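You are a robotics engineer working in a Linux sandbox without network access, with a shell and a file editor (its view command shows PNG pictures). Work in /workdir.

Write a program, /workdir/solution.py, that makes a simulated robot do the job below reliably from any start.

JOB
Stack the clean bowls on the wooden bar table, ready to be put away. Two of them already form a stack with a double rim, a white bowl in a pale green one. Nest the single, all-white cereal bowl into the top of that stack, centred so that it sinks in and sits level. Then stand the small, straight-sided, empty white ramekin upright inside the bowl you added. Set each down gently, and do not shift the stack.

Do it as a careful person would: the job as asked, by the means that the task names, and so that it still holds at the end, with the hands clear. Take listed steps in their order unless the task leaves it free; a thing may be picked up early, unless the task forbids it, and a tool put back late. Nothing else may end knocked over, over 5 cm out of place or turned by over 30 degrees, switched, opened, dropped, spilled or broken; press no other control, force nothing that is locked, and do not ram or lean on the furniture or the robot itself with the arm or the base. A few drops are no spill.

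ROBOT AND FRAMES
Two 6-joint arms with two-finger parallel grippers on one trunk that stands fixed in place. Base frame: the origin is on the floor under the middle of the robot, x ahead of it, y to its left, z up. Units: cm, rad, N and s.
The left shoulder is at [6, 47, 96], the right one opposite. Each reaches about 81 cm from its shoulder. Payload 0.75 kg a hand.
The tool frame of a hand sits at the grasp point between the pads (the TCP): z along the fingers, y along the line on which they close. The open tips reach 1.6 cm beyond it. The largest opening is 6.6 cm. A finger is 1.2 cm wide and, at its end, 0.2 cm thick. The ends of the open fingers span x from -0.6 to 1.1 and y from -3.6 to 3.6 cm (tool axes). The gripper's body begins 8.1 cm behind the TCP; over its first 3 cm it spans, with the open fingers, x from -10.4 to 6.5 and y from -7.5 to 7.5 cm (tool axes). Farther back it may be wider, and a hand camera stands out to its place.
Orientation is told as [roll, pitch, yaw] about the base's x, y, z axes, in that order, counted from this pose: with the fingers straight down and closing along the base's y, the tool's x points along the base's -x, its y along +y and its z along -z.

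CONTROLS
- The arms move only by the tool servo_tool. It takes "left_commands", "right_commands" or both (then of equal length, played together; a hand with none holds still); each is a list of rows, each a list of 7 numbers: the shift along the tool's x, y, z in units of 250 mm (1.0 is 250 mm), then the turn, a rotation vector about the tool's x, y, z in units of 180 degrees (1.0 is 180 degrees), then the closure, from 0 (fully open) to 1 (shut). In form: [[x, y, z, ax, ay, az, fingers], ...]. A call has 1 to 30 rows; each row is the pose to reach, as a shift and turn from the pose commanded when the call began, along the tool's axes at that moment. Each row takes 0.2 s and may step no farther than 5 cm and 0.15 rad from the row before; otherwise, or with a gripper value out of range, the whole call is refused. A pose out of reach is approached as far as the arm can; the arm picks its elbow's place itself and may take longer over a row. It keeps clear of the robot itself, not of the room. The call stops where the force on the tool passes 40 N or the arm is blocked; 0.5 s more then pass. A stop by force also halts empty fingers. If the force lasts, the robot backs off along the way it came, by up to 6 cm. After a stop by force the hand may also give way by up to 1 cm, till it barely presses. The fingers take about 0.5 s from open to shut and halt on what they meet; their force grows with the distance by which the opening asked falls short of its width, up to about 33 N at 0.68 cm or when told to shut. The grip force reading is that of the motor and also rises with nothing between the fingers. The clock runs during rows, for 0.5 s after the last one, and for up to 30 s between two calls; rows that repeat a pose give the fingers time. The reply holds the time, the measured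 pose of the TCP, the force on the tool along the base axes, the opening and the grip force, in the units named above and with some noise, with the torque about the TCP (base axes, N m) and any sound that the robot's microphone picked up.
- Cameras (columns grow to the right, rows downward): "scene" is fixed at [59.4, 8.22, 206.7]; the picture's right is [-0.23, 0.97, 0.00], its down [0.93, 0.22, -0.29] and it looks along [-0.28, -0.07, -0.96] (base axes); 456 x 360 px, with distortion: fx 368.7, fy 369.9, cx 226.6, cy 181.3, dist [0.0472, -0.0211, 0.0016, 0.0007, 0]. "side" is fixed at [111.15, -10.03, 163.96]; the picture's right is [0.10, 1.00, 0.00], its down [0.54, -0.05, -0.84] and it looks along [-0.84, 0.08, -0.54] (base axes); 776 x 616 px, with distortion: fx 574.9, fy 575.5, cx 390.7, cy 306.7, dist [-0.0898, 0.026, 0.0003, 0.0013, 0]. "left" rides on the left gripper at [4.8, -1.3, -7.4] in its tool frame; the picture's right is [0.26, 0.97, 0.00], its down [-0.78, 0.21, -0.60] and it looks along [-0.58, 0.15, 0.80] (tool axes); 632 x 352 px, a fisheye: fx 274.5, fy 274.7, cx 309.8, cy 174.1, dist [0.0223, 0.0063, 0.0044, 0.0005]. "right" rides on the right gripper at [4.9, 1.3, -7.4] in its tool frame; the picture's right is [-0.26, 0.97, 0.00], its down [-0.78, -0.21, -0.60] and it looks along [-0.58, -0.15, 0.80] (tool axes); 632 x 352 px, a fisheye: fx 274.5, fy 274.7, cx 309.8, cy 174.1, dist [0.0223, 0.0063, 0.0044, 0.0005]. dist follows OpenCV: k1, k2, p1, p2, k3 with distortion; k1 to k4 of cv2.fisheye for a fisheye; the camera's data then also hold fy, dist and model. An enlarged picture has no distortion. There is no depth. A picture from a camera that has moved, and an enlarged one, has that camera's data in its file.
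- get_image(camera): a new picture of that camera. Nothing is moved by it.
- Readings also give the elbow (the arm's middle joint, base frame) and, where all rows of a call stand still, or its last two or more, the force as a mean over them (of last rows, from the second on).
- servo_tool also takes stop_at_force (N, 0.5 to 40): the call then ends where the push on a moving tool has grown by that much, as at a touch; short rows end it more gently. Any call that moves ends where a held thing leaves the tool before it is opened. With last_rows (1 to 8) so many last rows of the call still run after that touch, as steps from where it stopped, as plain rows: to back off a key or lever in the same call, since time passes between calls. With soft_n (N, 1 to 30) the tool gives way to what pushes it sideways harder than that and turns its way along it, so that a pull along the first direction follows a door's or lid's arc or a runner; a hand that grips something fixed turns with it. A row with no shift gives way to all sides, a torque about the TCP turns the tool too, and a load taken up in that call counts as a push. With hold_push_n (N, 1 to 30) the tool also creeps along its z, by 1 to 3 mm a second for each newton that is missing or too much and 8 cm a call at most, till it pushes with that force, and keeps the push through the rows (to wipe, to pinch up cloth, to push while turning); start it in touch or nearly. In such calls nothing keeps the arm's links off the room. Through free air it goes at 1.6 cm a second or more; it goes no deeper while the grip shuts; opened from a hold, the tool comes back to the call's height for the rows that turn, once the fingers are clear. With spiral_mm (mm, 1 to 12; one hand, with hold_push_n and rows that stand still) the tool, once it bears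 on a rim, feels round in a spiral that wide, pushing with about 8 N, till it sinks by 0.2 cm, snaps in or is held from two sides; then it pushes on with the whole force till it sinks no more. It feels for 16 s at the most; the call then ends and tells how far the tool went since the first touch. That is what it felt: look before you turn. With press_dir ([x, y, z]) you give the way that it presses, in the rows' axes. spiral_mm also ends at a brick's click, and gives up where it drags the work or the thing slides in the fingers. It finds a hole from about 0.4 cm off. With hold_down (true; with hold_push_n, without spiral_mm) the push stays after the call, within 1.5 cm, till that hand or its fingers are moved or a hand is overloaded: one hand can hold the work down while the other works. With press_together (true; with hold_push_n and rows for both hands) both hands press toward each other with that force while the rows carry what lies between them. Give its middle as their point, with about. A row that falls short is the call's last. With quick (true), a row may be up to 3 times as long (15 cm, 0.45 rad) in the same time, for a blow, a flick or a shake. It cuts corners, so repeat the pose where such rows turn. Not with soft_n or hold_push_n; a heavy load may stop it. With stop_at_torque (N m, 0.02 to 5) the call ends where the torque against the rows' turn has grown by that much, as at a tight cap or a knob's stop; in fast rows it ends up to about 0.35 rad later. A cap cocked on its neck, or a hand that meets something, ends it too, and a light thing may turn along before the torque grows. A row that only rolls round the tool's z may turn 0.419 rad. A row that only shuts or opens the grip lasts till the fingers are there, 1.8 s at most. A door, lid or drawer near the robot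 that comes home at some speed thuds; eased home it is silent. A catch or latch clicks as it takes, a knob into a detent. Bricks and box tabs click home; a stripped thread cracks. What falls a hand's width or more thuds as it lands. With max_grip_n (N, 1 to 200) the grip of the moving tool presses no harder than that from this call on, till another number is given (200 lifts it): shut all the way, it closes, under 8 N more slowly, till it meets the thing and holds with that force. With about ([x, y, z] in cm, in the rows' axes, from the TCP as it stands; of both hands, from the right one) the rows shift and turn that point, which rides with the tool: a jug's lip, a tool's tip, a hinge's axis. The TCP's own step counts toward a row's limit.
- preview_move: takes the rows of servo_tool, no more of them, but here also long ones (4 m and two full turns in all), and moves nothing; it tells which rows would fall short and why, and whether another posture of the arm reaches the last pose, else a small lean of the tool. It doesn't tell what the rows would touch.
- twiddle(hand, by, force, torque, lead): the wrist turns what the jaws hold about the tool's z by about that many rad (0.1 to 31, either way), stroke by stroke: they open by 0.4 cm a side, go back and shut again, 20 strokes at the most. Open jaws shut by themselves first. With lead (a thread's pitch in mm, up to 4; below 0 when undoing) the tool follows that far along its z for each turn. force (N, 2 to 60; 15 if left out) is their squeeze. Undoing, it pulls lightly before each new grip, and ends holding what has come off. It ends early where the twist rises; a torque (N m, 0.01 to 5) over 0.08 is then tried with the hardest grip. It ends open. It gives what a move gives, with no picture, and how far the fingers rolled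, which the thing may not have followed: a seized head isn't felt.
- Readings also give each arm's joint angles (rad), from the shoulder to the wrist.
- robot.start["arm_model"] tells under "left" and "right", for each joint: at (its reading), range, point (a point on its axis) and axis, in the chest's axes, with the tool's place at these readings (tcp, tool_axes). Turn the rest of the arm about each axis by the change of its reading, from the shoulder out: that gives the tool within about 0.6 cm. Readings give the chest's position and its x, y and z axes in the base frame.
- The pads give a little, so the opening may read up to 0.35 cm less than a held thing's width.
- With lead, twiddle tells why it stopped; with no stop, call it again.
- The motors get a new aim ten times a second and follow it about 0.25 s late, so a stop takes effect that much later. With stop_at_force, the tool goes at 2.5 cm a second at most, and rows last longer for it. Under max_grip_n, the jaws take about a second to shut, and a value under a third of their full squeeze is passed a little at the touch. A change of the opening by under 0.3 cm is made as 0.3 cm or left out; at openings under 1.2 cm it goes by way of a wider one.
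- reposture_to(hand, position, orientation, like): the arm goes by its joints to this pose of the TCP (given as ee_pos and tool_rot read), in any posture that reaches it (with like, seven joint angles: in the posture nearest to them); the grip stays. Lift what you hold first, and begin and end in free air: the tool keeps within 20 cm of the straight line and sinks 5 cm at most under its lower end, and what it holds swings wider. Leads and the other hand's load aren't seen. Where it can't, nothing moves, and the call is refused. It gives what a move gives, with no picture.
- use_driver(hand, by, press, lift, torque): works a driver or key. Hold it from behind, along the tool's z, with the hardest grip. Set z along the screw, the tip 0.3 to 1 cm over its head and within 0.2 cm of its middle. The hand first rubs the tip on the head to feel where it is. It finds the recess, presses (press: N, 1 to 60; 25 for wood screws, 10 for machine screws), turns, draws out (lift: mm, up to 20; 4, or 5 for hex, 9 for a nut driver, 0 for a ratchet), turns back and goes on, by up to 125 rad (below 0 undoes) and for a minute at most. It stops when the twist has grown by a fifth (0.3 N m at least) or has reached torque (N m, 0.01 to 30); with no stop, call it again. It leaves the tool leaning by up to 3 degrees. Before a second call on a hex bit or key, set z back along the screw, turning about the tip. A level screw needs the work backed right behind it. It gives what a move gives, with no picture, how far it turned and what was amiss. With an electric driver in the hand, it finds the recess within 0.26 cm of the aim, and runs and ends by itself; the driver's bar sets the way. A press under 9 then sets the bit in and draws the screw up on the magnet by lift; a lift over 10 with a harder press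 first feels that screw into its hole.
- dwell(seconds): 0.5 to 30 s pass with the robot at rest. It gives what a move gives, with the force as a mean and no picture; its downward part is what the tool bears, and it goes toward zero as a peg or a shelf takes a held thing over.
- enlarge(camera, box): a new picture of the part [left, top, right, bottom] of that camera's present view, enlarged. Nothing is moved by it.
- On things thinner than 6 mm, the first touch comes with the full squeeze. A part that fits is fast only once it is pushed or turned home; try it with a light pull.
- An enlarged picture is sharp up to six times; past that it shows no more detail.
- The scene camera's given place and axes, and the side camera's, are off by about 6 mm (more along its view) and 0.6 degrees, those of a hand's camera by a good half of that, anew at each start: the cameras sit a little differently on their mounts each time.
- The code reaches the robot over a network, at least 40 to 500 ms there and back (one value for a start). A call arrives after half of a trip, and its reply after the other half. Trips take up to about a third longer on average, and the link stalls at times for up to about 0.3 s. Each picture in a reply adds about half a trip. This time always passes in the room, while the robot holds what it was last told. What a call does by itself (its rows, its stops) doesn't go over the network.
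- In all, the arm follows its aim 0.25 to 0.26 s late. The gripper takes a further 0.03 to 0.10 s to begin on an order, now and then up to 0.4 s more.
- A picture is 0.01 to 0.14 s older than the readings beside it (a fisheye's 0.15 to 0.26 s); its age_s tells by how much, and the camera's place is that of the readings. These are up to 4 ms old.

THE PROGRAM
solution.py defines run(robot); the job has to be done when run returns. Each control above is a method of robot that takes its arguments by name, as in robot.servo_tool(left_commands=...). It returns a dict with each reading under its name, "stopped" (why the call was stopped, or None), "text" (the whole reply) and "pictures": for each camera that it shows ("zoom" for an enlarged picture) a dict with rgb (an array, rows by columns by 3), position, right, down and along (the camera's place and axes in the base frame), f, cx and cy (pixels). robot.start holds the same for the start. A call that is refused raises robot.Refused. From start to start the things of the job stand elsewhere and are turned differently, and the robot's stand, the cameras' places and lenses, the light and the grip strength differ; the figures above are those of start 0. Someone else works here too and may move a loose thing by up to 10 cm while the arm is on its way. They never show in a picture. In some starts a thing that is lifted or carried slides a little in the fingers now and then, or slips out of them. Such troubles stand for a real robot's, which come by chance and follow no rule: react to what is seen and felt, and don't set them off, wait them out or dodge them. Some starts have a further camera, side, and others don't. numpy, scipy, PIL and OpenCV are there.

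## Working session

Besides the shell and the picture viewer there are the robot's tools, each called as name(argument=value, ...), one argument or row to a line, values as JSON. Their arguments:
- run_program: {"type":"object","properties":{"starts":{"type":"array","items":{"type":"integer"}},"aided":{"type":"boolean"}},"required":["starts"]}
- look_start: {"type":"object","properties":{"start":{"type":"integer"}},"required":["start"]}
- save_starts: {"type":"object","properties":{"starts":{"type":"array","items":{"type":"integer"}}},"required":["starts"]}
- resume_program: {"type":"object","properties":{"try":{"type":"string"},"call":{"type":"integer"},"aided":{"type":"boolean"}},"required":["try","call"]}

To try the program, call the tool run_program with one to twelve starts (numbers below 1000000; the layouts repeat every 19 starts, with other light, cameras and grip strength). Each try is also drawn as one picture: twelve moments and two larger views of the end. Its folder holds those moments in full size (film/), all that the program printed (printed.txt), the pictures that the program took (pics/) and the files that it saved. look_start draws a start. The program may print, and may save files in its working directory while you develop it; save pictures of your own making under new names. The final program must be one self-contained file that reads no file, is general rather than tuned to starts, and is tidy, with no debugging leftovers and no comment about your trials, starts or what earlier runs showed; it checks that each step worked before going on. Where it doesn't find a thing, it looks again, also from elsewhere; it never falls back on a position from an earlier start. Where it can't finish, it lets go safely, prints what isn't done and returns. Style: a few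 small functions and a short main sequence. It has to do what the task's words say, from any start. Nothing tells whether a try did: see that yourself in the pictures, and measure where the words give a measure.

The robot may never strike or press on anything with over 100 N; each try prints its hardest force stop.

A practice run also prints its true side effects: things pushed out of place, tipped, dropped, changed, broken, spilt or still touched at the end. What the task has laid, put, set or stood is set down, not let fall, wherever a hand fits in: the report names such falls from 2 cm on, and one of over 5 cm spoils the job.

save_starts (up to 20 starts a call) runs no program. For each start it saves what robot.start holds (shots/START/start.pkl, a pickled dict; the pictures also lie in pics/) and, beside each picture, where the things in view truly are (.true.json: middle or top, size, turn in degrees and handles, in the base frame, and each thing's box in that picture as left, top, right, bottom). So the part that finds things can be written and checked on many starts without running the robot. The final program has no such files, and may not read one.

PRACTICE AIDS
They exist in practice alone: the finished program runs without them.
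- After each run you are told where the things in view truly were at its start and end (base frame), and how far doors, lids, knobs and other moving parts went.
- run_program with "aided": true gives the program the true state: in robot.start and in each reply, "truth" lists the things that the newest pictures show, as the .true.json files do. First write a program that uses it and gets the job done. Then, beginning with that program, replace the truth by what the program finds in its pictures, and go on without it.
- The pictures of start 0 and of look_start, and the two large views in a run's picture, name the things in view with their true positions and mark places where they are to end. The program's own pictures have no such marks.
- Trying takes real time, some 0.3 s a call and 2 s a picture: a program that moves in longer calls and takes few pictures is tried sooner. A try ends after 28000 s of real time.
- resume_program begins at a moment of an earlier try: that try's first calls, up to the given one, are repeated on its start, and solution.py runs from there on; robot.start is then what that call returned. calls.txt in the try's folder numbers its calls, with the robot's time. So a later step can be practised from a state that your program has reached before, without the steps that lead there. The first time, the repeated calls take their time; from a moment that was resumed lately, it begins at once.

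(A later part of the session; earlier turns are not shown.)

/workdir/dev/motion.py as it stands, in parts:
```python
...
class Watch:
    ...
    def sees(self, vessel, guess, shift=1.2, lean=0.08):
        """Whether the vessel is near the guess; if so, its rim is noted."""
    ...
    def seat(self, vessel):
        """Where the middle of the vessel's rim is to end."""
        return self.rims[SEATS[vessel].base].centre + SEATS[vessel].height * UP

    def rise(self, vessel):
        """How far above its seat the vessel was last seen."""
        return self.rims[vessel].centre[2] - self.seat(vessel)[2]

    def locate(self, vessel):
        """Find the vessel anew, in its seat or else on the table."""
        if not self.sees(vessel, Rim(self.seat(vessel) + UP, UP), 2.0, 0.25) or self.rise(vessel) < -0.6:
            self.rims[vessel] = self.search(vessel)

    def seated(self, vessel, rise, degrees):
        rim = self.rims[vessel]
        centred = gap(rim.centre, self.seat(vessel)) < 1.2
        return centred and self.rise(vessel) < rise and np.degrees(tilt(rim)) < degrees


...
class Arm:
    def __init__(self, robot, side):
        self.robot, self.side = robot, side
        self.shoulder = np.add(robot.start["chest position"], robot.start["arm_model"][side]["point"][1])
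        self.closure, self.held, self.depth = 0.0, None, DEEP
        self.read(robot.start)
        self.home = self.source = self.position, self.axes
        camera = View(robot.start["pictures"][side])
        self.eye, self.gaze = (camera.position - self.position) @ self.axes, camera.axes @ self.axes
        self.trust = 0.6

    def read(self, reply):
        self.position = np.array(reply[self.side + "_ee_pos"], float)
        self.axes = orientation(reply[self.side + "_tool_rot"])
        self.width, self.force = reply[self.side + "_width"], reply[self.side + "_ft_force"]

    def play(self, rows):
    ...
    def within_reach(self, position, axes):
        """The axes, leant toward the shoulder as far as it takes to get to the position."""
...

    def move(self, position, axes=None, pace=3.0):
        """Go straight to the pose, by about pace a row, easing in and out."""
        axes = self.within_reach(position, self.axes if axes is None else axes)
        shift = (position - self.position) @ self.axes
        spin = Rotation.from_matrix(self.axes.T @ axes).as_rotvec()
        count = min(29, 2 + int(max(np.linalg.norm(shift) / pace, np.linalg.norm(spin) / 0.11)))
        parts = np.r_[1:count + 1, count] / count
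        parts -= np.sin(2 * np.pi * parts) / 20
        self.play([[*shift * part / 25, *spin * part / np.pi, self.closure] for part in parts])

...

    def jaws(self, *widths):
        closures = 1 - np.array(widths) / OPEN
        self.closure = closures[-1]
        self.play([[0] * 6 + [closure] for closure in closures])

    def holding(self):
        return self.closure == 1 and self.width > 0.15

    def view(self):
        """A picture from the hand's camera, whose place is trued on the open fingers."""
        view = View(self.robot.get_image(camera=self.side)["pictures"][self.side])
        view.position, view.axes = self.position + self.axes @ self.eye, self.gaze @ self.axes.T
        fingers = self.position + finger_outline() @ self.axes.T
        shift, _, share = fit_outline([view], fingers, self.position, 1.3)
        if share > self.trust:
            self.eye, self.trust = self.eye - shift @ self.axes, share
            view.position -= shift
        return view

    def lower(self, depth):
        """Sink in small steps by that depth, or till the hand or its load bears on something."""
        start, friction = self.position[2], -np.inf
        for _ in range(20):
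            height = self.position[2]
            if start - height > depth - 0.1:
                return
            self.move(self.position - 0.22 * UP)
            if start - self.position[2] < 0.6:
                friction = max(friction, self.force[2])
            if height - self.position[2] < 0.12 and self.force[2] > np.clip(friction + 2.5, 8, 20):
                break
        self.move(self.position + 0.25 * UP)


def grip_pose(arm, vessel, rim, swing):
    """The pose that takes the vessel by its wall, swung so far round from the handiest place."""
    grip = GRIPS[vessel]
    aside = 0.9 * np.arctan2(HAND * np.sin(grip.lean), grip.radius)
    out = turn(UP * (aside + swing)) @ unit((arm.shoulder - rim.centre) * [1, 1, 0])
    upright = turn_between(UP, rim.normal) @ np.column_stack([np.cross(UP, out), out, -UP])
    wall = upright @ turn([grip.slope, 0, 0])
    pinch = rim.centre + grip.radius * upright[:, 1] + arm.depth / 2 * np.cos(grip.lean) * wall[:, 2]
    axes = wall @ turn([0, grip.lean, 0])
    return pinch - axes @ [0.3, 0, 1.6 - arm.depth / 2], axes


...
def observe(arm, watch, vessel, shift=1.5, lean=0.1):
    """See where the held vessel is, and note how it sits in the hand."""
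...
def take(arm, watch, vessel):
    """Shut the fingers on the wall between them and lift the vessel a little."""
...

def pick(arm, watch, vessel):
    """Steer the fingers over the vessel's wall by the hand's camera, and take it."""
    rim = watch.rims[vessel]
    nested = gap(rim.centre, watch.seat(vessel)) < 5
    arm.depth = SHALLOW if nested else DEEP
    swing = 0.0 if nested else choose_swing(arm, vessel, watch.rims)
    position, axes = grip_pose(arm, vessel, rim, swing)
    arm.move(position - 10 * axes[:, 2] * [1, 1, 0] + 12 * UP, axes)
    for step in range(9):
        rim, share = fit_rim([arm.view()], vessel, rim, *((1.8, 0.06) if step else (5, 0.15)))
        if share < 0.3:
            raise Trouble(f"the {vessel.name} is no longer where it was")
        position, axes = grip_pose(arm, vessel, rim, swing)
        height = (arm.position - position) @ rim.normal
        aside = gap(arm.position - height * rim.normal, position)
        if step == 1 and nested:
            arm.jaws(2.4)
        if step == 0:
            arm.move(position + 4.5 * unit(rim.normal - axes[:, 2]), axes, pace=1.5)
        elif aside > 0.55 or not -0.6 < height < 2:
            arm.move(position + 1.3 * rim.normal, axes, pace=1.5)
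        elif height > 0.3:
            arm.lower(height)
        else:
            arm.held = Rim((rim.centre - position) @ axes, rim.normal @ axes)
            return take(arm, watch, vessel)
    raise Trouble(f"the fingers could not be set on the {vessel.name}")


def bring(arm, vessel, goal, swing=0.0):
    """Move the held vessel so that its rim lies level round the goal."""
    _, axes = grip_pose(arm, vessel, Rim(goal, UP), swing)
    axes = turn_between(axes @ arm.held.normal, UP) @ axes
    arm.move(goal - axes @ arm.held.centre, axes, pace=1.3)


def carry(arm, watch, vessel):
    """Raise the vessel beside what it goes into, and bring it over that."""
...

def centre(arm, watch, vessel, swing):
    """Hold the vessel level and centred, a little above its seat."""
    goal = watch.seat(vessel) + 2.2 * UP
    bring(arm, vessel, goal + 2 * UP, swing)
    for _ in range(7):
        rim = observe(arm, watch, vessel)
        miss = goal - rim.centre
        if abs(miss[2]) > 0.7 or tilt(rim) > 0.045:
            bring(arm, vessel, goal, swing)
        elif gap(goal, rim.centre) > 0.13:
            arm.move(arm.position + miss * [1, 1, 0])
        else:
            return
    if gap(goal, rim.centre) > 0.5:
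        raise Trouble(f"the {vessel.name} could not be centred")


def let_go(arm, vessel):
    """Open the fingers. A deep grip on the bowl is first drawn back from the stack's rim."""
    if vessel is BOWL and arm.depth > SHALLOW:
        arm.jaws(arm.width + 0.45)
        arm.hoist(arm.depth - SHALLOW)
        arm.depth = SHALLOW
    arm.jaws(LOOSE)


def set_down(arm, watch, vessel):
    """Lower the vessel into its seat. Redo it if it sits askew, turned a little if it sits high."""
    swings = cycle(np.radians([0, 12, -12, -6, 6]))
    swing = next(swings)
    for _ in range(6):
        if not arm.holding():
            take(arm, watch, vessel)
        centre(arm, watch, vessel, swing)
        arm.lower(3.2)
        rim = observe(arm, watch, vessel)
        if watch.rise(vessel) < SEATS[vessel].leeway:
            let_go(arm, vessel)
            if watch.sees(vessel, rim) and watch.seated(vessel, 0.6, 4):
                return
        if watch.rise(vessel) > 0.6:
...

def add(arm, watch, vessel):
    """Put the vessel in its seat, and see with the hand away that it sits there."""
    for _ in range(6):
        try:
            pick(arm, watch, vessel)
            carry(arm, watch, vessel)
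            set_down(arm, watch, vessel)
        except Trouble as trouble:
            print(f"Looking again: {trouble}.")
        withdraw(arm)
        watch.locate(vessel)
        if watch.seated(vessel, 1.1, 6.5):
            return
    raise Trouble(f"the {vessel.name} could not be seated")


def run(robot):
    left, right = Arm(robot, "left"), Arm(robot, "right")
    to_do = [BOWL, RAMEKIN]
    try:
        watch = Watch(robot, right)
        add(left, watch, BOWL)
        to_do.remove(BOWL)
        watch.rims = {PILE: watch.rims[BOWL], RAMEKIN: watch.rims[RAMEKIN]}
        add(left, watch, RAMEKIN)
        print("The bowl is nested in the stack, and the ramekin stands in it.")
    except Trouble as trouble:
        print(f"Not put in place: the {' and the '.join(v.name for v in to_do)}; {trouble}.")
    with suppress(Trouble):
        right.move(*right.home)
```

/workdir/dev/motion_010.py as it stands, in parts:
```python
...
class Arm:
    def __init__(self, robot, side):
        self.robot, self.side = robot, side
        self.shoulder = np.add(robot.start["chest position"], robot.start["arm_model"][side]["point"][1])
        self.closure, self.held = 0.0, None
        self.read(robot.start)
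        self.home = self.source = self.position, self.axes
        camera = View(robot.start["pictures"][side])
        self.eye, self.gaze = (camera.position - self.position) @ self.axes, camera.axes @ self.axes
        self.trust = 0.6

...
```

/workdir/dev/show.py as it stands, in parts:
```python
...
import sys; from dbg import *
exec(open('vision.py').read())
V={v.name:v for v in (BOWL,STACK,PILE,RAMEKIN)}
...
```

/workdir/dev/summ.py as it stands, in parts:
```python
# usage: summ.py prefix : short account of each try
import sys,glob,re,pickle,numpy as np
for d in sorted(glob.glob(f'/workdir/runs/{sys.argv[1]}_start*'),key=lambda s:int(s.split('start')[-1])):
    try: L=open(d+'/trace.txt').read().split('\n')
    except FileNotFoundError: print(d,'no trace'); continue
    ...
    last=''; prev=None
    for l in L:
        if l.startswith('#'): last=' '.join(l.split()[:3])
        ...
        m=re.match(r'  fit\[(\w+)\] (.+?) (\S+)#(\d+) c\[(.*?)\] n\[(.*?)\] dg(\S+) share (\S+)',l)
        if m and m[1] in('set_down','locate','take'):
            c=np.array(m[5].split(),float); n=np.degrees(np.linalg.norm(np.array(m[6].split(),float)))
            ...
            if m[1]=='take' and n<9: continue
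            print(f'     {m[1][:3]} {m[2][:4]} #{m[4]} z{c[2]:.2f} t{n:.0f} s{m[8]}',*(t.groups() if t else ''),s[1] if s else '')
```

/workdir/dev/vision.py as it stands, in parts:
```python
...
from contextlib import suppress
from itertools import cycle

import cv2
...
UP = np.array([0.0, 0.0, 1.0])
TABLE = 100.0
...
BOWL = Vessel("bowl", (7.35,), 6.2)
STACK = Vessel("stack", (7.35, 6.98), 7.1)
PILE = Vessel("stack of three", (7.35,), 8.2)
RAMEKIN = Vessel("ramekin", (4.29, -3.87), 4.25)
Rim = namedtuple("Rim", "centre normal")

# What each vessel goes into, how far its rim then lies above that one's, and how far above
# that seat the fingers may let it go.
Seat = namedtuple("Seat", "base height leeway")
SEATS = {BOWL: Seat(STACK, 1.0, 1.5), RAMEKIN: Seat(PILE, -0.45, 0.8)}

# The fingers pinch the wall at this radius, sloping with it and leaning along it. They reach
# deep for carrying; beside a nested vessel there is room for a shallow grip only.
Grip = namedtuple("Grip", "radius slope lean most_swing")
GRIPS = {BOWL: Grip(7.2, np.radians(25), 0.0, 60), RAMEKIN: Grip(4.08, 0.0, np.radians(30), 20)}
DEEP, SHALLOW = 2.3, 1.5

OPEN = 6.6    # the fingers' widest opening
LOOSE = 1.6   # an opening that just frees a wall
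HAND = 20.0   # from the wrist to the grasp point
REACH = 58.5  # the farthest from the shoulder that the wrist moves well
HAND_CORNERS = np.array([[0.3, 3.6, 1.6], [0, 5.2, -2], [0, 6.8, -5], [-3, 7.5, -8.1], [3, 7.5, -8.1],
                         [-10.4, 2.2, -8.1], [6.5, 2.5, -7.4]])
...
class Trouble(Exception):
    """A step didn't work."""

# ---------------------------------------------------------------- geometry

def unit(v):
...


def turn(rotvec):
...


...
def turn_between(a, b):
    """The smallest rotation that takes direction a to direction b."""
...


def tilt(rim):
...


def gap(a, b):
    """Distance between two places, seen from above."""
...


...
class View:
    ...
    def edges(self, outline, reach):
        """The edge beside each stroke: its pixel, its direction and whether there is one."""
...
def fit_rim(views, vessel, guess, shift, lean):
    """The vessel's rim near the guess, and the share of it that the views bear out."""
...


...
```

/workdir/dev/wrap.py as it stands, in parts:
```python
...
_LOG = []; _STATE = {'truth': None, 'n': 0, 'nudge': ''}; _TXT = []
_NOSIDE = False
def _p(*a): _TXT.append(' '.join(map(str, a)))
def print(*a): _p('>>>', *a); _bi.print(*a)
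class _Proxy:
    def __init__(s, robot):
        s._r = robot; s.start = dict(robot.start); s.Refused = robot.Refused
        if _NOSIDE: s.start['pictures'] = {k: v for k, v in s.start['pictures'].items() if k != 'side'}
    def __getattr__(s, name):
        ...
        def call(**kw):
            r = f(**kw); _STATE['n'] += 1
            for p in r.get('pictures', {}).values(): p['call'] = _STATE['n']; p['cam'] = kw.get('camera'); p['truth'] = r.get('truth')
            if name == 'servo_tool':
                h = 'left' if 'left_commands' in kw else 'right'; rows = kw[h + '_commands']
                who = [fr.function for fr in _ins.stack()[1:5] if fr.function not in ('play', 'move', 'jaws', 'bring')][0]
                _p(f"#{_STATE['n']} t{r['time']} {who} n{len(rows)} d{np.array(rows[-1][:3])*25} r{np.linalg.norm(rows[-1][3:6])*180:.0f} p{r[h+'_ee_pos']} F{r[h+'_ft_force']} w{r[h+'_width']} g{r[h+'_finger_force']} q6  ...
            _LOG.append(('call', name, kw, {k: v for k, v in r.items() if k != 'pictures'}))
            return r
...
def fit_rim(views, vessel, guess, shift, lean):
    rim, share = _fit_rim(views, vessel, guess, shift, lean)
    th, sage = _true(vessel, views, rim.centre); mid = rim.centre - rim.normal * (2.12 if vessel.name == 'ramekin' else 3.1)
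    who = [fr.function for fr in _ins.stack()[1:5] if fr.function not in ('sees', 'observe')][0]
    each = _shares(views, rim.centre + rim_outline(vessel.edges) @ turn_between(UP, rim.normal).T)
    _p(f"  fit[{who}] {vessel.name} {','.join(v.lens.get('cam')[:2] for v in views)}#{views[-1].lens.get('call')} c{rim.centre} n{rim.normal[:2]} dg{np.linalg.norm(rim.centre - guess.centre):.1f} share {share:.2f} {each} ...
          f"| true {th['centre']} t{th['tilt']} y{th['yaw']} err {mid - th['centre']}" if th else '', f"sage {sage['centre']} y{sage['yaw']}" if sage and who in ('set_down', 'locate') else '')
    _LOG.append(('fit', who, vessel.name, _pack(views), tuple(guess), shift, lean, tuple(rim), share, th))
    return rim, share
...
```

```bash
cd /workdir/dev; cp motion.py motion_020.py; cp vision.py vision_020.py; python3 - <<'E'
v=open('vision.py').read(); m=open('motion.py').read()
def rep(s,a,b):
    assert s.count(a)==1,a
    return s.replace(a,b)
def between(s,a,b,new):
    i=s.index(a); j=s.index(b,i)
    return s[:i]+new+s[j:]
v=rep(v,'from itertools import cycle\n','')
v=between(v,'# What each vessel goes into','HAND = 20.0','''# What each vessel goes into, how far its rim then lies above that one's, and how far above
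# that seat the fingers may let it go.
Seat = namedtuple("Seat", "base height leeway")
SEATS = {BOWL: Seat(STACK, 1.0, 1.8), RAMEKIN: Seat(PILE, -0.45, 0.8)}

# The fingers pinch the wall at this radius, sloping with it and leaning along it. They reach
# deep for carrying; beside a nested vessel there is room for a shallow, narrow grip only.
Grip = namedtuple("Grip", "radius slope lean most_swing narrow")
GRIPS = {BOWL: Grip(7.2, np.radians(25), 0.0, 60, 2.4),
         RAMEKIN: Grip(4.08, 0.0, np.radians(35), 20, 1.7)}
DEEP, SHALLOW = 2.2, 1.4

OPEN = 6.6    # the fingers' widest opening
TIP = 1.6     # from the grasp point to the fingertips
''')
m=rep(m,'self.closure, self.held, self.depth = 0.0, None, DEEP','self.closure, self.held = 0.0, None')
m=between(m,'    def move(self','    def jaws(self','''    def glide(self, position, axes, pace=3.0):
        """Go straight to the pose, by about pace a row, easing in and out."""
        shift = (position - self.position) @ self.axes
        spin = Rotation.from_matrix(self.axes.T @ axes).as_rotvec()
        count = min(29, 2 + int(max(np.linalg.norm(shift) / pace, np.linalg.norm(spin) / 0.11)))
        parts = np.r_[1:count + 1, count] / count
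        parts -= np.sin(2 * np.pi * parts) / 20
        self.play([[*shift * part / 25, *spin * part / np.pi, self.closure] for part in parts])

    def move(self, position, axes=None, pace=3.0):
        self.glide(position, self.within_reach(position, self.axes if axes is None else axes), pace)

    def nudge(self, shift):
        self.glide(self.position + shift, self.axes)

    def hoist(self, height):
        """Rise a little by the shoulder alone: the hand swerves when all its joints reverse."""
        goal = self.position[2] + height
        for _ in range(12):
            if self.position[2] > goal - 0.15:
                return
            hinge = unit(np.cross(self.position - HAND * self.axes[:, 2] - self.shoulder, UP))
            swung = turn(hinge * 0.4 / gap(self.position, self.shoulder))
            self.glide(self.shoulder + swung @ (self.position - self.shoulder), swung @ self.axes)

    def lower(self, depth):
        """Sink in small steps by that depth. Tells whether hand or load bore on something first."""
        start, friction = self.position[2], -np.inf
        for _ in range(24):
            height = self.position[2]
            if start - height > depth - 0.1:
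                return False
            self.nudge(-0.22 * UP)
            if start - self.position[2] < 0.6:
                friction = max(friction, self.force[2])
            if height - self.position[2] < 0.12 and self.force[2] > np.clip(friction + 2.5, 8, 20):
                break
        self.nudge(0.25 * UP)
        return True

''')
i=m.index('    def lower(self',m.index('    def view(self')); j=m.index('\ndef grip_pose')
m=m[:i].rstrip()+'\n\n'+m[j:]
m=between(m,'def grip_pose','# ------','''def grip_pose(arm, vessel, rim, swing, depth=DEEP):
    """The pose that takes the vessel by its wall, swung so far round from the handiest place."""
    grip = GRIPS[vessel]
    aside = 0.9 * np.arctan2(HAND * np.sin(grip.lean), grip.radius)
    out = turn(UP * (aside + swing)) @ unit((arm.shoulder - rim.centre) * [1, 1, 0])
    upright = turn_between(UP, rim.normal) @ np.column_stack([np.cross(UP, out), out, -UP])
    wall = upright @ turn([grip.slope, 0, 0])
    pinch = rim.centre + grip.radius * upright[:, 1] + depth / 2 * np.cos(grip.lean) * wall[:, 2]
    axes = wall @ turn([0, grip.lean, 0])
    return pinch - axes @ [0.3, 0, TIP - depth / 2], axes


def choose_swing(arm, vessel, rims):
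    """The place on the rim that is easy to reach and keeps the hand off the other things."""
    def cost(swing):
        position, axes = grip_pose(arm, vessel, rims[vessel], swing)
        leant = arm.within_reach(position, axes)
        corners = position + np.vstack([HAND_CORNERS, HAND_CORNERS * [1, -1, 1]]) @ leant.T
        room = min(max(gap(corner, rim.centre) - other.edges[0], corner[2] - rim.centre[2])
                   for corner in corners for other, rim in rims.items() if other is not vessel)
        room = min(room, corners[:, 2].min() - TABLE + 1)
        return 0.3 * abs(swing) + 2 * np.linalg.norm(leant - axes) + max(0, 2.5 - room)

    return min(np.radians(np.arange(-60, GRIPS[vessel].most_swing + 1, 10)), key=cost)


''')
m=between(m,'def pick(','def bring(','''def pick(arm, watch, vessel):
    """Steer the fingers over the vessel's wall by the hand's camera, and take it."""
    rim, blocked = watch.rims[vessel], False
    nested = gap(rim.centre, watch.seat(vessel)) < 5
    swing = choose_swing(arm, vessel, watch.rims)
    position, axes = grip_pose(arm, vessel, rim, swing)
    arm.move(position - 10 * axes[:, 2] * [1, 1, 0] + 12 * UP, axes)
    for step in range(9):
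        before = rim
        rim, share = fit_rim([arm.view()], vessel, rim, *((1.8, 0.06) if step else (5, 0.15)))
        if share < 0.3 or (step > 2 and gap(rim.centre, before.centre) > 1):
            raise Trouble(f"the {vessel.name} is no longer where it was")
        position, axes = grip_pose(arm, vessel, rim, swing, SHALLOW if nested else DEEP)
        height = (arm.position - position) @ rim.normal
        aside = gap(arm.position - height * rim.normal, position)
        if step == 1 and nested:
            arm.jaws(GRIPS[vessel].narrow)
        if step == 0:
            arm.move(position + 5 * unit(rim.normal - axes[:, 2]), axes, pace=1.5)
        elif aside > min(0.55, arm.width / 4) or not -0.6 < height < 3:
            arm.move(position + 2.2 * rim.normal, axes, pace=1.5)
        elif height < (0.8 if blocked else 0.3):
            arm.held = Rim((rim.centre - position) @ axes, rim.normal @ axes)
            return take(arm, watch, vessel)
        elif blocked and nested:
            break
        else:
            blocked = arm.lower(height)
    raise Trouble(f"the fingers could not be set on the {vessel.name}")


''')
m=between(m,'def centre(','def add(','''def centre(arm, watch, vessel, swing):
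    """Hold the vessel level and centred, a little above its seat."""
    goal = watch.seat(vessel) + (SEATS[vessel].leeway + 0.8) * UP
    bring(arm, vessel, goal + 2 * UP, swing)
    for step in range(8):
        rim = observe(arm, watch, vessel)
        miss = goal - rim.centre
        if step < 4 and (abs(miss[2]) > 0.6 or tilt(rim) > 0.045):
            bring(arm, vessel, goal, swing)
        elif gap(goal, rim.centre) > 0.13:
            arm.nudge(miss * [1, 1, 0])
        else:
            return
    if gap(goal, rim.centre) > 0.5:
        raise Trouble(f"the {vessel.name} could not be centred")


def touch_down(arm, watch, vessel, swing=0.0):
    """Lower the held vessel into its seat till it bears there."""
    for _ in range(3):
        centre(arm, watch, vessel, swing)
        arm.lower(3.5)
        observe(arm, watch, vessel)
        if watch.rise(vessel) < SEATS[vessel].leeway:
            return
    raise Trouble(f"the {vessel.name} does not go down into its seat")


def slide_off(arm):
    """Ease the grip on the bowl, draw the fingers back from the stack's rim and open them."""
    arm.jaws(arm.width + 0.45)
    arm.hoist(DEEP - SHALLOW)
    arm.jaws(GRIPS[BOWL].narrow)


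def nest_bowl(arm, watch):
    """Set the bowl into the stack. If it doesn't sink in level, turn it till it does."""
    touch_down(arm, watch, BOWL)
    slide_off(arm)
    if watch.sees(BOWL, watch.rims[BOWL]) and watch.seated(BOWL, SUNK, 4):
        return
    swings = [0, 12, -12, 6, -6] if watch.rise(BOWL) < SUNK else [12, -12, 6, -6, 0]
    take(arm, watch, BOWL)
    for swing in np.radians(swings):
        touch_down(arm, watch, BOWL, swing)
        if watch.rise(BOWL) < SUNK:
            break
    slide_off(arm)


def stand_ramekin(arm, watch):
    """Set the ramekin into the bowl. If it tilts, take a fresh grip and set it down again."""
    for attempt in range(3):
        if attempt:
            x, _, z = watch.rims[RAMEKIN].normal @ arm.axes
            axes = arm.axes @ turn([0, GRIPS[RAMEKIN].lean - np.arctan2(x, -z), 0])
            arm.glide(arm.position + TIP * (arm.axes - axes)[:, 2], axes)
            take(arm, watch, RAMEKIN)
        touch_down(arm, watch, RAMEKIN)
        arm.jaws(arm.width + 0.75)
        if watch.sees(RAMEKIN, watch.rims[RAMEKIN]) and watch.seated(RAMEKIN, SUNK, 4.5):
            return


def put_back(arm):
    """Set what is held down where it was taken."""
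    position, axes = arm.source
    height = max(arm.position[2], TABLE + 16)
    for place in (np.r_[arm.position[:2], height], np.r_[position[:2], height], position + 2 * UP):
        with suppress(Trouble):
            arm.move(place, axes, pace=1.3)
    with suppress(Trouble):
        arm.lower(3.5)
    with suppress(Trouble):
        arm.jaws(arm.width + 0.75)


def withdraw(arm):
    """Draw the fingers off the wall and take the hand home."""
    with suppress(Trouble):
        arm.hoist(1.0)
        arm.jaws(np.clip(arm.width, GRIPS[RAMEKIN].narrow, OPEN))
        arm.hoist(1.0)
        arm.move(arm.position - 3.5 * arm.axes[:, 2], pace=1.0)
    with suppress(Trouble):
        inward = 8 * unit((arm.shoulder - arm.position) * [1, 1, 0])
        arm.move(arm.position + inward + max(0, TABLE + 19 - arm.position[2]) * UP)
        arm.jaws(OPEN)
        arm.move(*arm.home)


''')
m=between(m,'def add(','def run(','''def add(arm, watch, vessel, set_down, degrees):
    """Put the vessel in its seat, and see with the hand away that it sits level there."""
    for _ in range(6):
        try:
            pick(arm, watch, vessel)
            carry(arm, watch, vessel)
            set_down(arm, watch)
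        except Trouble as trouble:
            print(f"Looking again: {trouble}.")
            if arm.holding():
                put_back(arm)
        withdraw(arm)
        watch.locate(vessel)
        if watch.seated(vessel, 1.2, degrees):
            return
    raise Trouble(f"the {vessel.name} could not be seated")


''')
m=rep(m,'add(left, watch, BOWL)','add(left, watch, BOWL, nest_bowl, 6.5)')
m=rep(m,'add(left, watch, RAMEKIN)','add(left, watch, RAMEKIN, stand_ramekin, 9)')
v=rep(v,'''Seat(PILE, -0.45, 0.8)}
''','''Seat(PILE, -0.45, 0.8)}
SUNK = 0.6  # a vessel that lies less above its seat has sunk in
''')
open('vision.py','w').write(v); open('motion.py','w').write(m)
w=open('wrap.py').read()
w=w.replace("('play', 'move', 'jaws', 'bring')][0]","('play', 'move', 'glide', 'nudge', 'jaws', 'bring')][0]").replace("_ins.stack()[1:5] if fr.function not in ('play'","_ins.stack()[1:7] if fr.function not in ('play'").replace("who in ('set_down', 'locate')","who in ('touch_down', 'nest_bowl', 'stand_ramekin', 'locate')")
open('wrap.py','w').write(w)
s=open('summ.py').read()
s=s.replace("('set_down','locate','take')","('set_down','touch_down','nest_bowl','stand_ramekin','locate','take')")
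s=s.replace("""print(f'     {m[1][:3]} {m[2][:4]} #{m[4]} z{c[2]:.2f} t{n:.0f} s{m[8]}',*(t.groups() if t else ''),s[1] if s else '')""",
"""print(f' {m[1][:3]} {m[2][:1]}#{m[4]} z{c[2]-100:.1f} t{n:.0f} s{m[8][1:]} |',*([f"z{float(t[1][1:-1].split(',')[2])-100:.1f}",t[2],t[3][:-2]] if t else ''),s[1].replace(' ','').replace(',104.1]',']')[:-2] if s else '')""")
open('summ.py','w').write(s)
E
cat vision.py motion.py wrap.py > ../solution.py; grep -n "LOOSE\|arm.depth\|let_go" ../solution.py; python3 - <<'E'
import symtable,builtins
src=open('/workdir/solution.py').read(); ns={}; exec(src,ns)
def walk(t):
    for s in t.get_symbols():
        if s.is_global() and s.get_name() not in ns and not hasattr(builtins,s.get_name()): print('undefined',s.get_name(),t.get_name())
    for c in t.get_children(): walk(c)
walk(symtable.symtable(src,'s','exec'))
E
```

```text
(no output)
```

run_program(
  starts=[28,31,33,35],
  aided=true,
)

```text
start 28: the program ran to its end; ended at 350 s after 274 calls; force stops 0; side effects: none; picture: runs/021_start28/film.png
truly, at the start (base frame, cm): cereal bowl middle [42.4, -4.2, 103.1], turned -14.0 degrees; pantry bowl top [56.0, 17.0, 100.5], turned 90.0 degrees; ramekin middle [38.4, 18.9, 102.1], turned 15.0 degrees; sage bowl middle [56.0, 17.0, 104.0], turned 90.0 degrees; cereal bowl middle [56.0, 17.0, 103.1], turned 90.0 degrees
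truly, at the end (base frame, cm): cereal bowl middle [56.1, 17.0, 105.1], turned 18.0 degrees; pantry bowl top [56.1, 17.0, 100.5], turned 90.0 degrees; ramekin middle [56.2, 16.9, 105.5], turned 8.0 degrees; sage bowl middle [56.1, 17.0, 104.1], turned 90.0 degrees; cereal bowl middle [56.1, 17.0, 103.1], turned 90.0 degrees
Looking again: the bowl is no longer where it was.
Looking again: a move was stopped: stopped in row 5 (left hand): the held thing left the tool; the commanded pose is now the measured one.
The bowl is nested in the stack, and the ramekin stands in it.

start 31: the program ran to its end; ended at 239 s after 204 calls; force stops 0; side effects: none; picture: runs/021_start31/film.png
truly, at the start (base frame, cm): cereal bowl middle [31.1, -15.4, 103.1], turned 87.0 degrees; pantry bowl top [46.0, 7.0, 100.5], turned 90.0 degrees; ramekin middle [30.5, 5.4, 102.1], turned 54.0 degrees; sage bowl middle [46.0, 7.0, 104.0], turned 90.0 degrees; cereal bowl middle [46.0, 7.0, 103.1], turned 90.0 degrees
truly, at the end (base frame, cm): cereal bowl middle [46.0, 7.0, 105.7], turned 117.0 degrees; pantry bowl top [46.0, 7.0, 100.5], turned 89.0 degrees; ramekin middle [46.0, 7.0, 106.1], turned 72.0 degrees; sage bowl middle [46.0, 7.0, 104.1], turned 89.0 degrees
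Looking again: the bowl is not in the hand.
The bowl is nested in the stack, and the ramekin stands in it.

start 33: the program ran to its end; ended at 197 s after 177 calls; force stops 0; side effects: none; picture: runs/021_start33/film.png
truly, at the start (base frame, cm): cereal bowl middle [33.6, -13.9, 103.1], turned 4.0 degrees; pantry bowl top [46.0, 7.0, 100.5], turned 90.0 degrees; ramekin middle [32.5, 5.9, 102.1], turned -81.0 degrees; sage bowl middle [46.0, 7.0, 104.0], turned 90.0 degrees; cereal bowl middle [46.0, 7.0, 103.1], turned 90.0 degrees
truly, at the end (base frame, cm): cereal bowl middle [45.6, 7.1, 105.1], turned 15.0 degrees; pantry bowl top [45.6, 7.1, 100.5], turned 87.0 degrees; ramekin middle [45.7, 7.1, 105.5], turned -68.0 degrees; sage bowl middle [45.6, 7.1, 104.1], turned 87.0 degrees
The bowl is nested in the stack, and the ramekin stands in it.

start 35: the program ran to its end; ended at 263 s after 220 calls; force stops 0; side effects: none; picture: runs/021_start35/film.png
truly, at the start (base frame, cm): cereal bowl middle [40.0, -13.0, 103.1], turned 90.0 degrees; pantry bowl top [46.0, 7.0, 100.5], turned 90.0 degrees; ramekin middle [32.2, 2.1, 102.1], turned -94.0 degrees; sage bowl middle [46.0, 7.0, 104.0], turned 90.0 degrees
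truly, at the end (base frame, cm): cereal bowl middle [45.6, 7.2, 105.2], turned 87.0 degrees; pantry bowl top [45.5, 7.1, 100.5], turned 87.0 degrees; ramekin middle [45.6, 7.1, 105.6], turned -77.0 degrees
Looking again: the bowl is no longer where it was.
The bowl is nested in the stack, and the ramekin stands in it.
```

```bash
cd /workdir/dev; python3 summ.py 021
```

```text
== 021_start28 t350.1 grip 33.8
   #17 t24.6 pick >>> Looking again: the bowl is no longer where it was.
 loc b#37 z7.2 t1 s.70 | z3.1 t0 y-14 [56.0,17.0,104.0]y90
 tak b#69 z8.2 t9 s.39 | z6.0 t3 y-8 
 tou b#129 z8.4 t1 s.58 | z5.3 t1 y15 [56.1,17.0]y89
 nes b#137 z8.2 t2 s.56 | z5.1 t0 y17 [56.1,17.0]y89
 loc b#151 z8.2 t1 s.74 | z5.1 t0 y17 [56.1,17.0]y89
   #179 t220.2 carry >>> Looking again: a move was stopped: stopped in row 5 (left hand): the held thing left the to
 loc r#194 z9.9 t19 s.09 | z2.2 t0 y-7 [56.1,17.0]y89
 tou r#252 z7.9 t2 s.41 | z5.6 t2 y7 [56.1,17.0]y90
 sta r#256 z7.7 t2 s.39 | z5.5 t3 y8 [56.1,17.0]y90
 loc r#273 z7.7 t4 s.76 | z5.5 t3 y8 [56.1,17.0]y90
== 021_start31 t238.7 grip 33.6
 tou b#80 z8.8 t1 s.63 | z5.7 t1 y116 [46.0,7.0]y90
 nes b#88 z8.7 t1 s.63 | z5.7 t1 y117 [46.0,7.0]y89
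   #93 t105.1 take >>> Looking again: the bowl is not in the hand.
 loc b#107 z8.7 t1 s.74 | z5.7 t1 y117 [46.0,7.0]y89
 tou r#184 z8.3 t2 s.43 | z6.1 t2 y72 [46.0,7.0]y89
 sta r#188 z8.3 t1 s.44 | z6.1 t1 y72 [46.0,7.0]y89
 loc r#203 z8.2 t2 s.62 | z6.1 t1 y72 [46.0,7.0]y89
== 021_start33 t197.2 grip 27.8
 tou b#72 z9.5 t2 s.48 | z6.4 t1 y19 [46.0,7.0]y90
 nes b#80 z8.2 t1 s.47 | z5.1 t0 y17 [45.7,7.2]y89
 loc b#93 z8.2 t1 s.54 | z5.1 t0 y17 [45.7,7.2]y89
 tou r#157 z7.8 t2 s.41 | z5.6 t2 y-67 [45.7,7.1]y88
 sta r#161 z7.8 t3 s.39 | z5.5 t4 y-66 [45.6,7.2]y89
 loc r#176 z7.8 t2 s.55 | z5.5 t2 y-68 [45.6,7.1]y87
== 021_start35 t263.4 grip 33.5
   #18 t24.4 pick >>> Looking again: the bowl is no longer where it was.
 loc b#38 z7.2 t1 s.64 | z3.1 t0 y74 
 tak b#72 z12.3 t26 s.66 | z9.5 t27 y80 
 tou b#108 z8.9 t1 s.70 | z5.8 t1 y84 [45.9,7.0]y90
 nes b#116 z8.4 t3 s.89 | z5.3 t3 y87 [45.6,7.1]y87
 loc b#130 z8.4 t3 s.98 | z5.3 t3 y87 
 tou r#198 z7.9 t0 s.53 | z5.7 t0 y-76 [45.6,7.1]y87
 sta r#202 z7.8 t1 s.59 | z5.6 t1 y-76 [45.6,7.1]y88
 loc r#219 z7.8 t1 s.94 | z5.6 t1 y-77 
```

```bash
cd /workdir/runs; sh(){ awk -v a="#$2 " -v b="#$3 " 'index($0,a){p=1} p{print} p&&index($0,b){exit}' $1/trace.txt | grep -v outline | sed -E 's/ sc,si,ri//; s/ err .*//; s/ share ([0-9.]+) \[[^]]*\]/ s\1/; s/ +/ /g' | cut -c1-140; echo; }; grep swing 021_start35/trace.txt | head -2; sh 021_start35 42 76 | awk '!/ lower / || NR%4==0'; python3 - <<'E'
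import pickle
L=[e for e in pickle.load(open('/workdir/runs/021_start35/log.pkl','rb')) if e[0]=='call']
for n in range(58,70,2):
    r=L[n-1][3]; print(n,r.get('left_joint angles'),r.get('left_tool_rot'))
E
```

```text
  swing 30 pitch 13
  swing 10 pitch 25
 fit[pick] bowl le#42 c[ 49.19 -13.88 105.47] n[0.01 0. ] dg2.0 s0.78 | true [49.4, -14.3, 103.1] t0 y74.0
#43 t59.5 pick n8 d[0.2 4.92 6.04] r7 p[43.47, -8.12, 110.04] F[-8.1, 12.3, -2.9] w6.6 g0.1 q6 1.84 
 fit[pick] bowl le#44 c[ 49.37 -13.81 105.54] n[0.02 0. ] dg0.2 s0.72 | true [49.4, -14.3, 103.1] t0 y74.0
#45 t62.0 pick n5 d[-0.68 1.24 2.74] r1 p[44.62, -8.73, 107.5] F[-0.3, -0.2, 5.5] w6.6 g0.0 q6 1.834 
 fit[pick] bowl le#46 c[ 49.51 -13.73 105.57] n[0.02 0. ] dg0.2 s0.61 | true [49.4, -14.3, 103.1] t0 y74.0
#49 t66.5 lower n3 d[-0.02 0.16 0.15] r0 p[44.76, -8.82, 106.93] F[2.6, -5.9, 9.0] w6.6 g0.1 q6 1.834 
#53 t71.5 lower n3 d[-0.02 0.16 0.15] r0 p[44.89, -8.88, 105.82] F[4.4, -7.0, 7.5] w6.6 g0.1 q6 1.834 
 fit[pick] bowl le#56 c[ 49.7 -13.65 105.56] n[0.02 0.01] dg0.2 s0.54 | true [49.4, -14.3, 103.1] t0 y74.0
#57 t76.6 take n4 d[0. 0. 0.] r0 p[44.95, -8.84, 104.54] F[4.8, -7.3, 4.9] w0.34 g33.2 q6 1.836 
#58 t77.8 hoist n3 d[ 0.03 -0.26 -0.31] r0 p[44.92, -8.85, 104.49] F[-0.1, -0.5, -3.0] w0.34 g33.2 q6 1.836 
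#59 t79.0 hoist n3 d[ 0.03 -0.26 -0.31] r0 p[44.87, -8.85, 104.24] F[10.2, -16.0, 4.4] w0.34 g32.9 q6 1.831 
#60 t80.3 hoist n3 d[ 0.03 -0.26 -0.31] r0 p[44.84, -8.8, 104.2] F[1.9, -1.3, -3.5] w0.34 g32.8 q6 1.829 
#61 t81.5 hoist n3 d[ 0.03 -0.26 -0.31] r0 p[44.84, -8.78, 104.21] F[-0.7, 1.5, -6.9] w0.34 g32.9 q6 1.831 
#62 t82.8 hoist n3 d[ 0.03 -0.26 -0.31] r0 p[44.85, -8.77, 104.23] F[-3.8, 6.0, -10.1] w0.34 g33.2 q6 1.834 
#63 t84.0 hoist n3 d[ 0.03 -0.26 -0.31] r0 p[44.92, -8.77, 104.24] F[18.9, -29.0, 4.6] w0.34 g32.4 q6 1.838 
#64 t85.3 hoist n3 d[ 0.03 -0.26 -0.31] r0 p[44.88, -8.73, 104.28] F[1.3, -0.3, -12.1] w0.34 g33.5 q6 1.838 
#65 t86.5 hoist n3 d[ 0.03 -0.26 -0.31] r0 p[44.78, -8.79, 104.66] F[18.6, -29.3, 3.3] w0.34 g32.6 q6 1.833 
#66 t87.8 hoist n3 d[ 0.03 -0.26 -0.31] r0 p[44.74, -8.75, 104.98] F[18.5, -26.6, 2.9] w0.34 g32.9 q6 1.831 
#67 t89.0 hoist n3 d[ 0.03 -0.26 -0.31] r0 p[44.72, -8.67, 105.22] F[6.1, -10.0, -7.6] w0.34 g32.9 q6 1.833 
#68 t90.3 hoist n3 d[ 0.03 -0.26 -0.31] r0 p[44.78, -8.6, 105.64] F[10.0, -12.3, -6.6] w0.34 g33.4 q6 1.834 
#69 t91.9 take n5 d[ 0.19 -1.49 -1.32] r0 p[44.66, -8.44, 108.52] F[-6.1, 9.2, -12.8] w0.34 g32.6 q6 1.827 
 fit[take] bowl#72 c[ 50.69 -11.85 112.34] n[-0.29 0.34] dg2.0 s0.66 | true [50.1, -13.4, 109.5] t27 y80.0
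#73 t95.7 carry n9 d[-3.01 -1.92 -8.17] r8 p[43.86, -2.58, 114.43] F[6.4, -9.2, -6.6] w0.34 g33.3 q6 1.578 
 fit[carry] bowl#76 c[ 49.77 -6.82 117.75] n[-0.24 0.29] dg0.3 s0.53 | true [49.0, -8.0, 114.7] t22 y75.0

58 [0.984, 0.679, 0.0, 0.812, -0.101, 0.826, 1.836] [-0.825, 0.094, 0.777]
60 [0.984, 0.679, 0.0, 0.82, -0.098, 0.824, 1.829] [-0.818, 0.092, 0.771]
62 [0.984, 0.679, 0.0, 0.819, -0.099, 0.826, 1.834] [-0.819, 0.094, 0.775]
64 [0.984, 0.677, 0.0, 0.82, -0.105, 0.826, 1.838] [-0.82, 0.093, 0.777]
66 [0.984, 0.667, 0.0, 0.82, -0.096, 0.824, 1.831] [-0.831, 0.098, 0.771]
68 [0.984, 0.656, 0.0, 0.822, -0.103, 0.82, 1.834] [-0.843, 0.094, 0.772]
```

```bash
cd /workdir/dev; cp motion.py motion_021.py; cp vision.py vision_021.py; python3 - <<'E'
w=open('wrap.py').read()
w=w.replace("        if _NOSIDE: s.start","        if _NOSIDE and int(robot.start['pictures']['scene']['position'][0] * 100) % 2: _p('>>> NOSIDE'); s.start").replace("_NOSIDE = False","_NOSIDE = True")
open('wrap.py','w').write(w)
E
cat vision.py motion.py wrap.py > ../solution.py; python3 -c "import ast;ast.parse(open('/workdir/solution.py').read())"
```

```text
(no output)
```

run_program(
  starts=[36,37,38,39,40,48,49,51],
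  aided=true,
)

```text
start 36: the program ran to its end; ended at 333 s after 220 calls; force stops 0; side effects: none; picture: runs/022_start36/film.png
truly, at the start (base frame, cm): cereal bowl middle [37.3, -8.6, 103.1], turned -84.0 degrees; pantry bowl top [51.0, 12.0, 100.5], turned 90.0 degrees; ramekin middle [34.3, 6.1, 102.1], turned -165.0 degrees; sage bowl middle [51.0, 12.0, 104.0], turned 90.0 degrees; cereal bowl middle [51.0, 12.0, 103.1], turned 90.0 degrees
truly, at the end (base frame, cm): cereal bowl middle [50.9, 11.8, 105.1], turned -54.0 degrees; pantry bowl top [50.9, 11.8, 100.5], turned 90.0 degrees; ramekin middle [50.9, 11.8, 105.5], turned -148.0 degrees; sage bowl middle [50.9, 11.8, 104.1], turned 90.0 degrees; cereal bowl middle [50.9, 11.8, 103.1], turned 90.0 degrees
The bowl is nested in the stack, and the ramekin stands in it.

start 37: the program ran to its end; ended at 487 s after 353 calls; force stops 0; side effects: none; picture: runs/022_start37/film.png
truly, at the start (base frame, cm): cereal bowl middle [45.0, -8.0, 103.1], turned 90.0 degrees; pantry bowl top [51.0, 12.0, 100.5], turned 90.0 degrees; ramekin middle [33.5, 6.9, 102.1], turned -78.0 degrees; sage bowl middle [51.0, 12.0, 104.0], turned 90.0 degrees; cereal bowl middle [51.0, 12.0, 103.1], turned 90.0 degrees
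truly, at the end (base frame, cm): cereal bowl middle [50.9, 11.9, 105.1], turned 120.0 degrees; pantry bowl top [50.9, 11.9, 100.5], turned 84.0 degrees; ramekin middle [51.0, 11.9, 105.5], turned -84.0 degrees; sage bowl middle [50.9, 11.9, 104.1], turned 84.0 degrees; cereal bowl middle [50.9, 11.9, 103.1], turned 84.0 degrees
Looking again: the ramekin is no longer where it was.
Looking again: a move was stopped: stopped in row 4 (left hand): the held thing left the tool; the commanded pose is now the measured one.
The bowl is nested in the stack, and the ramekin stands in it.

start 38: the program ran to its end; ended at 281 s after 265 calls; force stops 0; side effects: none; picture: runs/022_start38/film.png
truly, at the start (base frame, cm): cereal bowl middle [45.0, -3.0, 103.1], turned 90.0 degrees; pantry bowl top [51.0, 17.0, 100.5], turned 90.0 degrees; ramekin middle [33.8, 18.4, 102.1], turned -4.0 degrees; sage bowl middle [51.0, 17.0, 104.0], turned 90.0 degrees; cereal bowl middle [51.0, 17.0, 103.1], turned 90.0 degrees
truly, at the end (base frame, cm): cereal bowl middle [51.1, 16.9, 105.1], turned 87.0 degrees; pantry bowl top [51.1, 16.9, 100.5], turned 87.0 degrees; ramekin middle [51.2, 16.9, 105.4], turned 13.0 degrees; sage bowl middle [51.1, 16.9, 104.1], turned 87.0 degrees; cereal bowl middle [51.1, 16.9, 103.1], turned 87.0 degrees
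The bowl is nested in the stack, and the ramekin stands in it.

start 39: the program ran to its end; ended at 321 s after 251 calls; force stops 0; side effects: none; picture: runs/022_start39/film.png
truly, at the start (base frame, cm): cereal bowl middle [50.0, -3.0, 103.1], turned 90.0 degrees; pantry bowl top [56.0, 17.0, 100.5], turned 90.0 degrees; ramekin middle [40.5, 11.0, 102.1], turned -17.0 degrees; sage bowl middle [56.0, 17.0, 104.0], turned 90.0 degrees; cereal bowl middle [56.0, 17.0, 103.1], turned 90.0 degrees
truly, at the end (base frame, cm): cereal bowl middle [56.0, 16.8, 105.1], turned 127.0 degrees; pantry bowl top [56.0, 16.8, 100.5], turned 91.0 degrees; ramekin middle [56.0, 16.8, 105.5], turned -3.0 degrees; sage bowl middle [56.0, 16.8, 104.1], turned 91.0 degrees; cereal bowl middle [56.0, 16.8, 103.1], turned 91.0 degrees
Looking again: the bowl is no longer where it was.
The bowl is nested in the stack, and the ramekin stands in it.

start 40: the program ran to its end; ended at 487 s after 392 calls; force stops 0; side effects: none; picture: runs/022_start40/film.png
truly, at the start (base frame, cm): cereal bowl middle [35.8, -6.3, 103.1], turned -95.0 degrees; pantry bowl top [51.0, 17.0, 100.5], turned 90.0 degrees; ramekin middle [33.9, 11.5, 102.1], turned 63.0 degrees; sage bowl middle [51.0, 17.0, 104.0], turned 90.0 degrees; cereal bowl middle [51.0, 17.0, 103.1], turned 90.0 degrees
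truly, at the end (base frame, cm): cereal bowl middle [49.8, 17.5, 106.2], turned -54.0 degrees; pantry bowl top [50.9, 16.9, 100.5], turned 90.0 degrees; ramekin middle [33.9, 11.5, 102.1], turned 63.0 degrees; sage bowl middle [50.9, 16.9, 104.1], turned 90.0 degrees; cereal bowl middle [50.9, 16.9, 103.1], turned 90.0 degrees
Looking again: a move was stopped: stopped in row 4 (left hand): the held thing left the tool; the commanded pose is now the measured one.
Looking again: the fingers could not be set on the bowl.
Looking again: the fingers could not be set on the bowl.
Looking again: the fingers could not be set on the bowl.
Looking again: the fingers could not be set on the bowl.
Looking again: the fingers could not be set on the bowl.
Not put in place: the bowl and the ramekin; the bowl could not be seated.

start 48: the program ran to its end; ended at 170 s after 148 calls; force stops 0; side effects: flake dish was dropped, not set down; picture: runs/022_start48/film.png
truly, at the start (base frame, cm): cereal bowl middle [45.0, -13.0, 103.1], turned 90.0 degrees; pantry bowl top [51.0, 7.0, 100.5], turned 90.0 degrees; ramekin middle [33.3, 9.1, 102.1], turned -4.0 degrees
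truly, at the end (base frame, cm): cereal bowl middle [50.5, 7.2, 105.1], turned 123.0 degrees; pantry bowl top [50.5, 7.2, 100.5], turned 87.0 degrees; ramekin middle [70.6, -91.1, 2.1], turned -170.0 degrees
Looking again: a move was stopped: stopped in row 8 (left hand): the held thing left the tool; the commanded pose is now the measured one.
Not put in place: the ramekin; the ramekin is not to be seen.

start 49: the program ran to its end; ended at 295 s after 214 calls; force stops 0; side effects: none; picture: runs/022_start49/film.png
truly, at the start (base frame, cm): cereal bowl middle [40.0, -8.0, 103.1], turned 90.0 degrees; pantry bowl top [46.0, 12.0, 100.5], turned 90.0 degrees; ramekin middle [28.0, 13.3, 102.1], turned 80.0 degrees; sage bowl middle [46.0, 12.0, 104.0], turned 90.0 degrees; cereal bowl middle [46.0, 12.0, 103.1], turned 90.0 degrees
truly, at the end (base frame, cm): cereal bowl middle [45.9, 11.8, 105.1], turned 128.0 degrees; pantry bowl top [45.9, 11.8, 100.5], turned 92.0 degrees; ramekin middle [45.9, 11.8, 105.5], turned 102.0 degrees; sage bowl middle [45.9, 11.8, 104.1], turned 92.0 degrees; cereal bowl middle [45.9, 11.8, 103.1], turned 92.0 degrees
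The bowl is nested in the stack, and the ramekin stands in it.

start 51: the program ran to its end; ended at 266 s after 215 calls; force stops 0; side effects: none; picture: runs/022_start51/film.png
truly, at the start (base frame, cm): cereal bowl middle [32.6, -16.3, 103.1], turned 98.0 degrees; pantry bowl top [46.0, 7.0, 100.5], turned 90.0 degrees; ramekin middle [31.6, 4.4, 102.1], turned -177.0 degrees; sage bowl middle [46.0, 7.0, 104.0], turned 90.0 degrees
truly, at the end (base frame, cm): cereal bowl middle [45.7, 7.1, 105.1], turned 52.0 degrees; pantry bowl top [45.7, 7.1, 100.5], turned 88.0 degrees; ramekin middle [45.6, 7.0, 105.5], turned -154.0 degrees; sage bowl middle [45.7, 7.1, 104.1], turned 88.0 degrees
Looking again: a move was stopped: stopped in row 12 (left hand): the held thing left the tool; the commanded pose is now the measured one.
The bowl is nested in the stack, and the ramekin stands in it.
```

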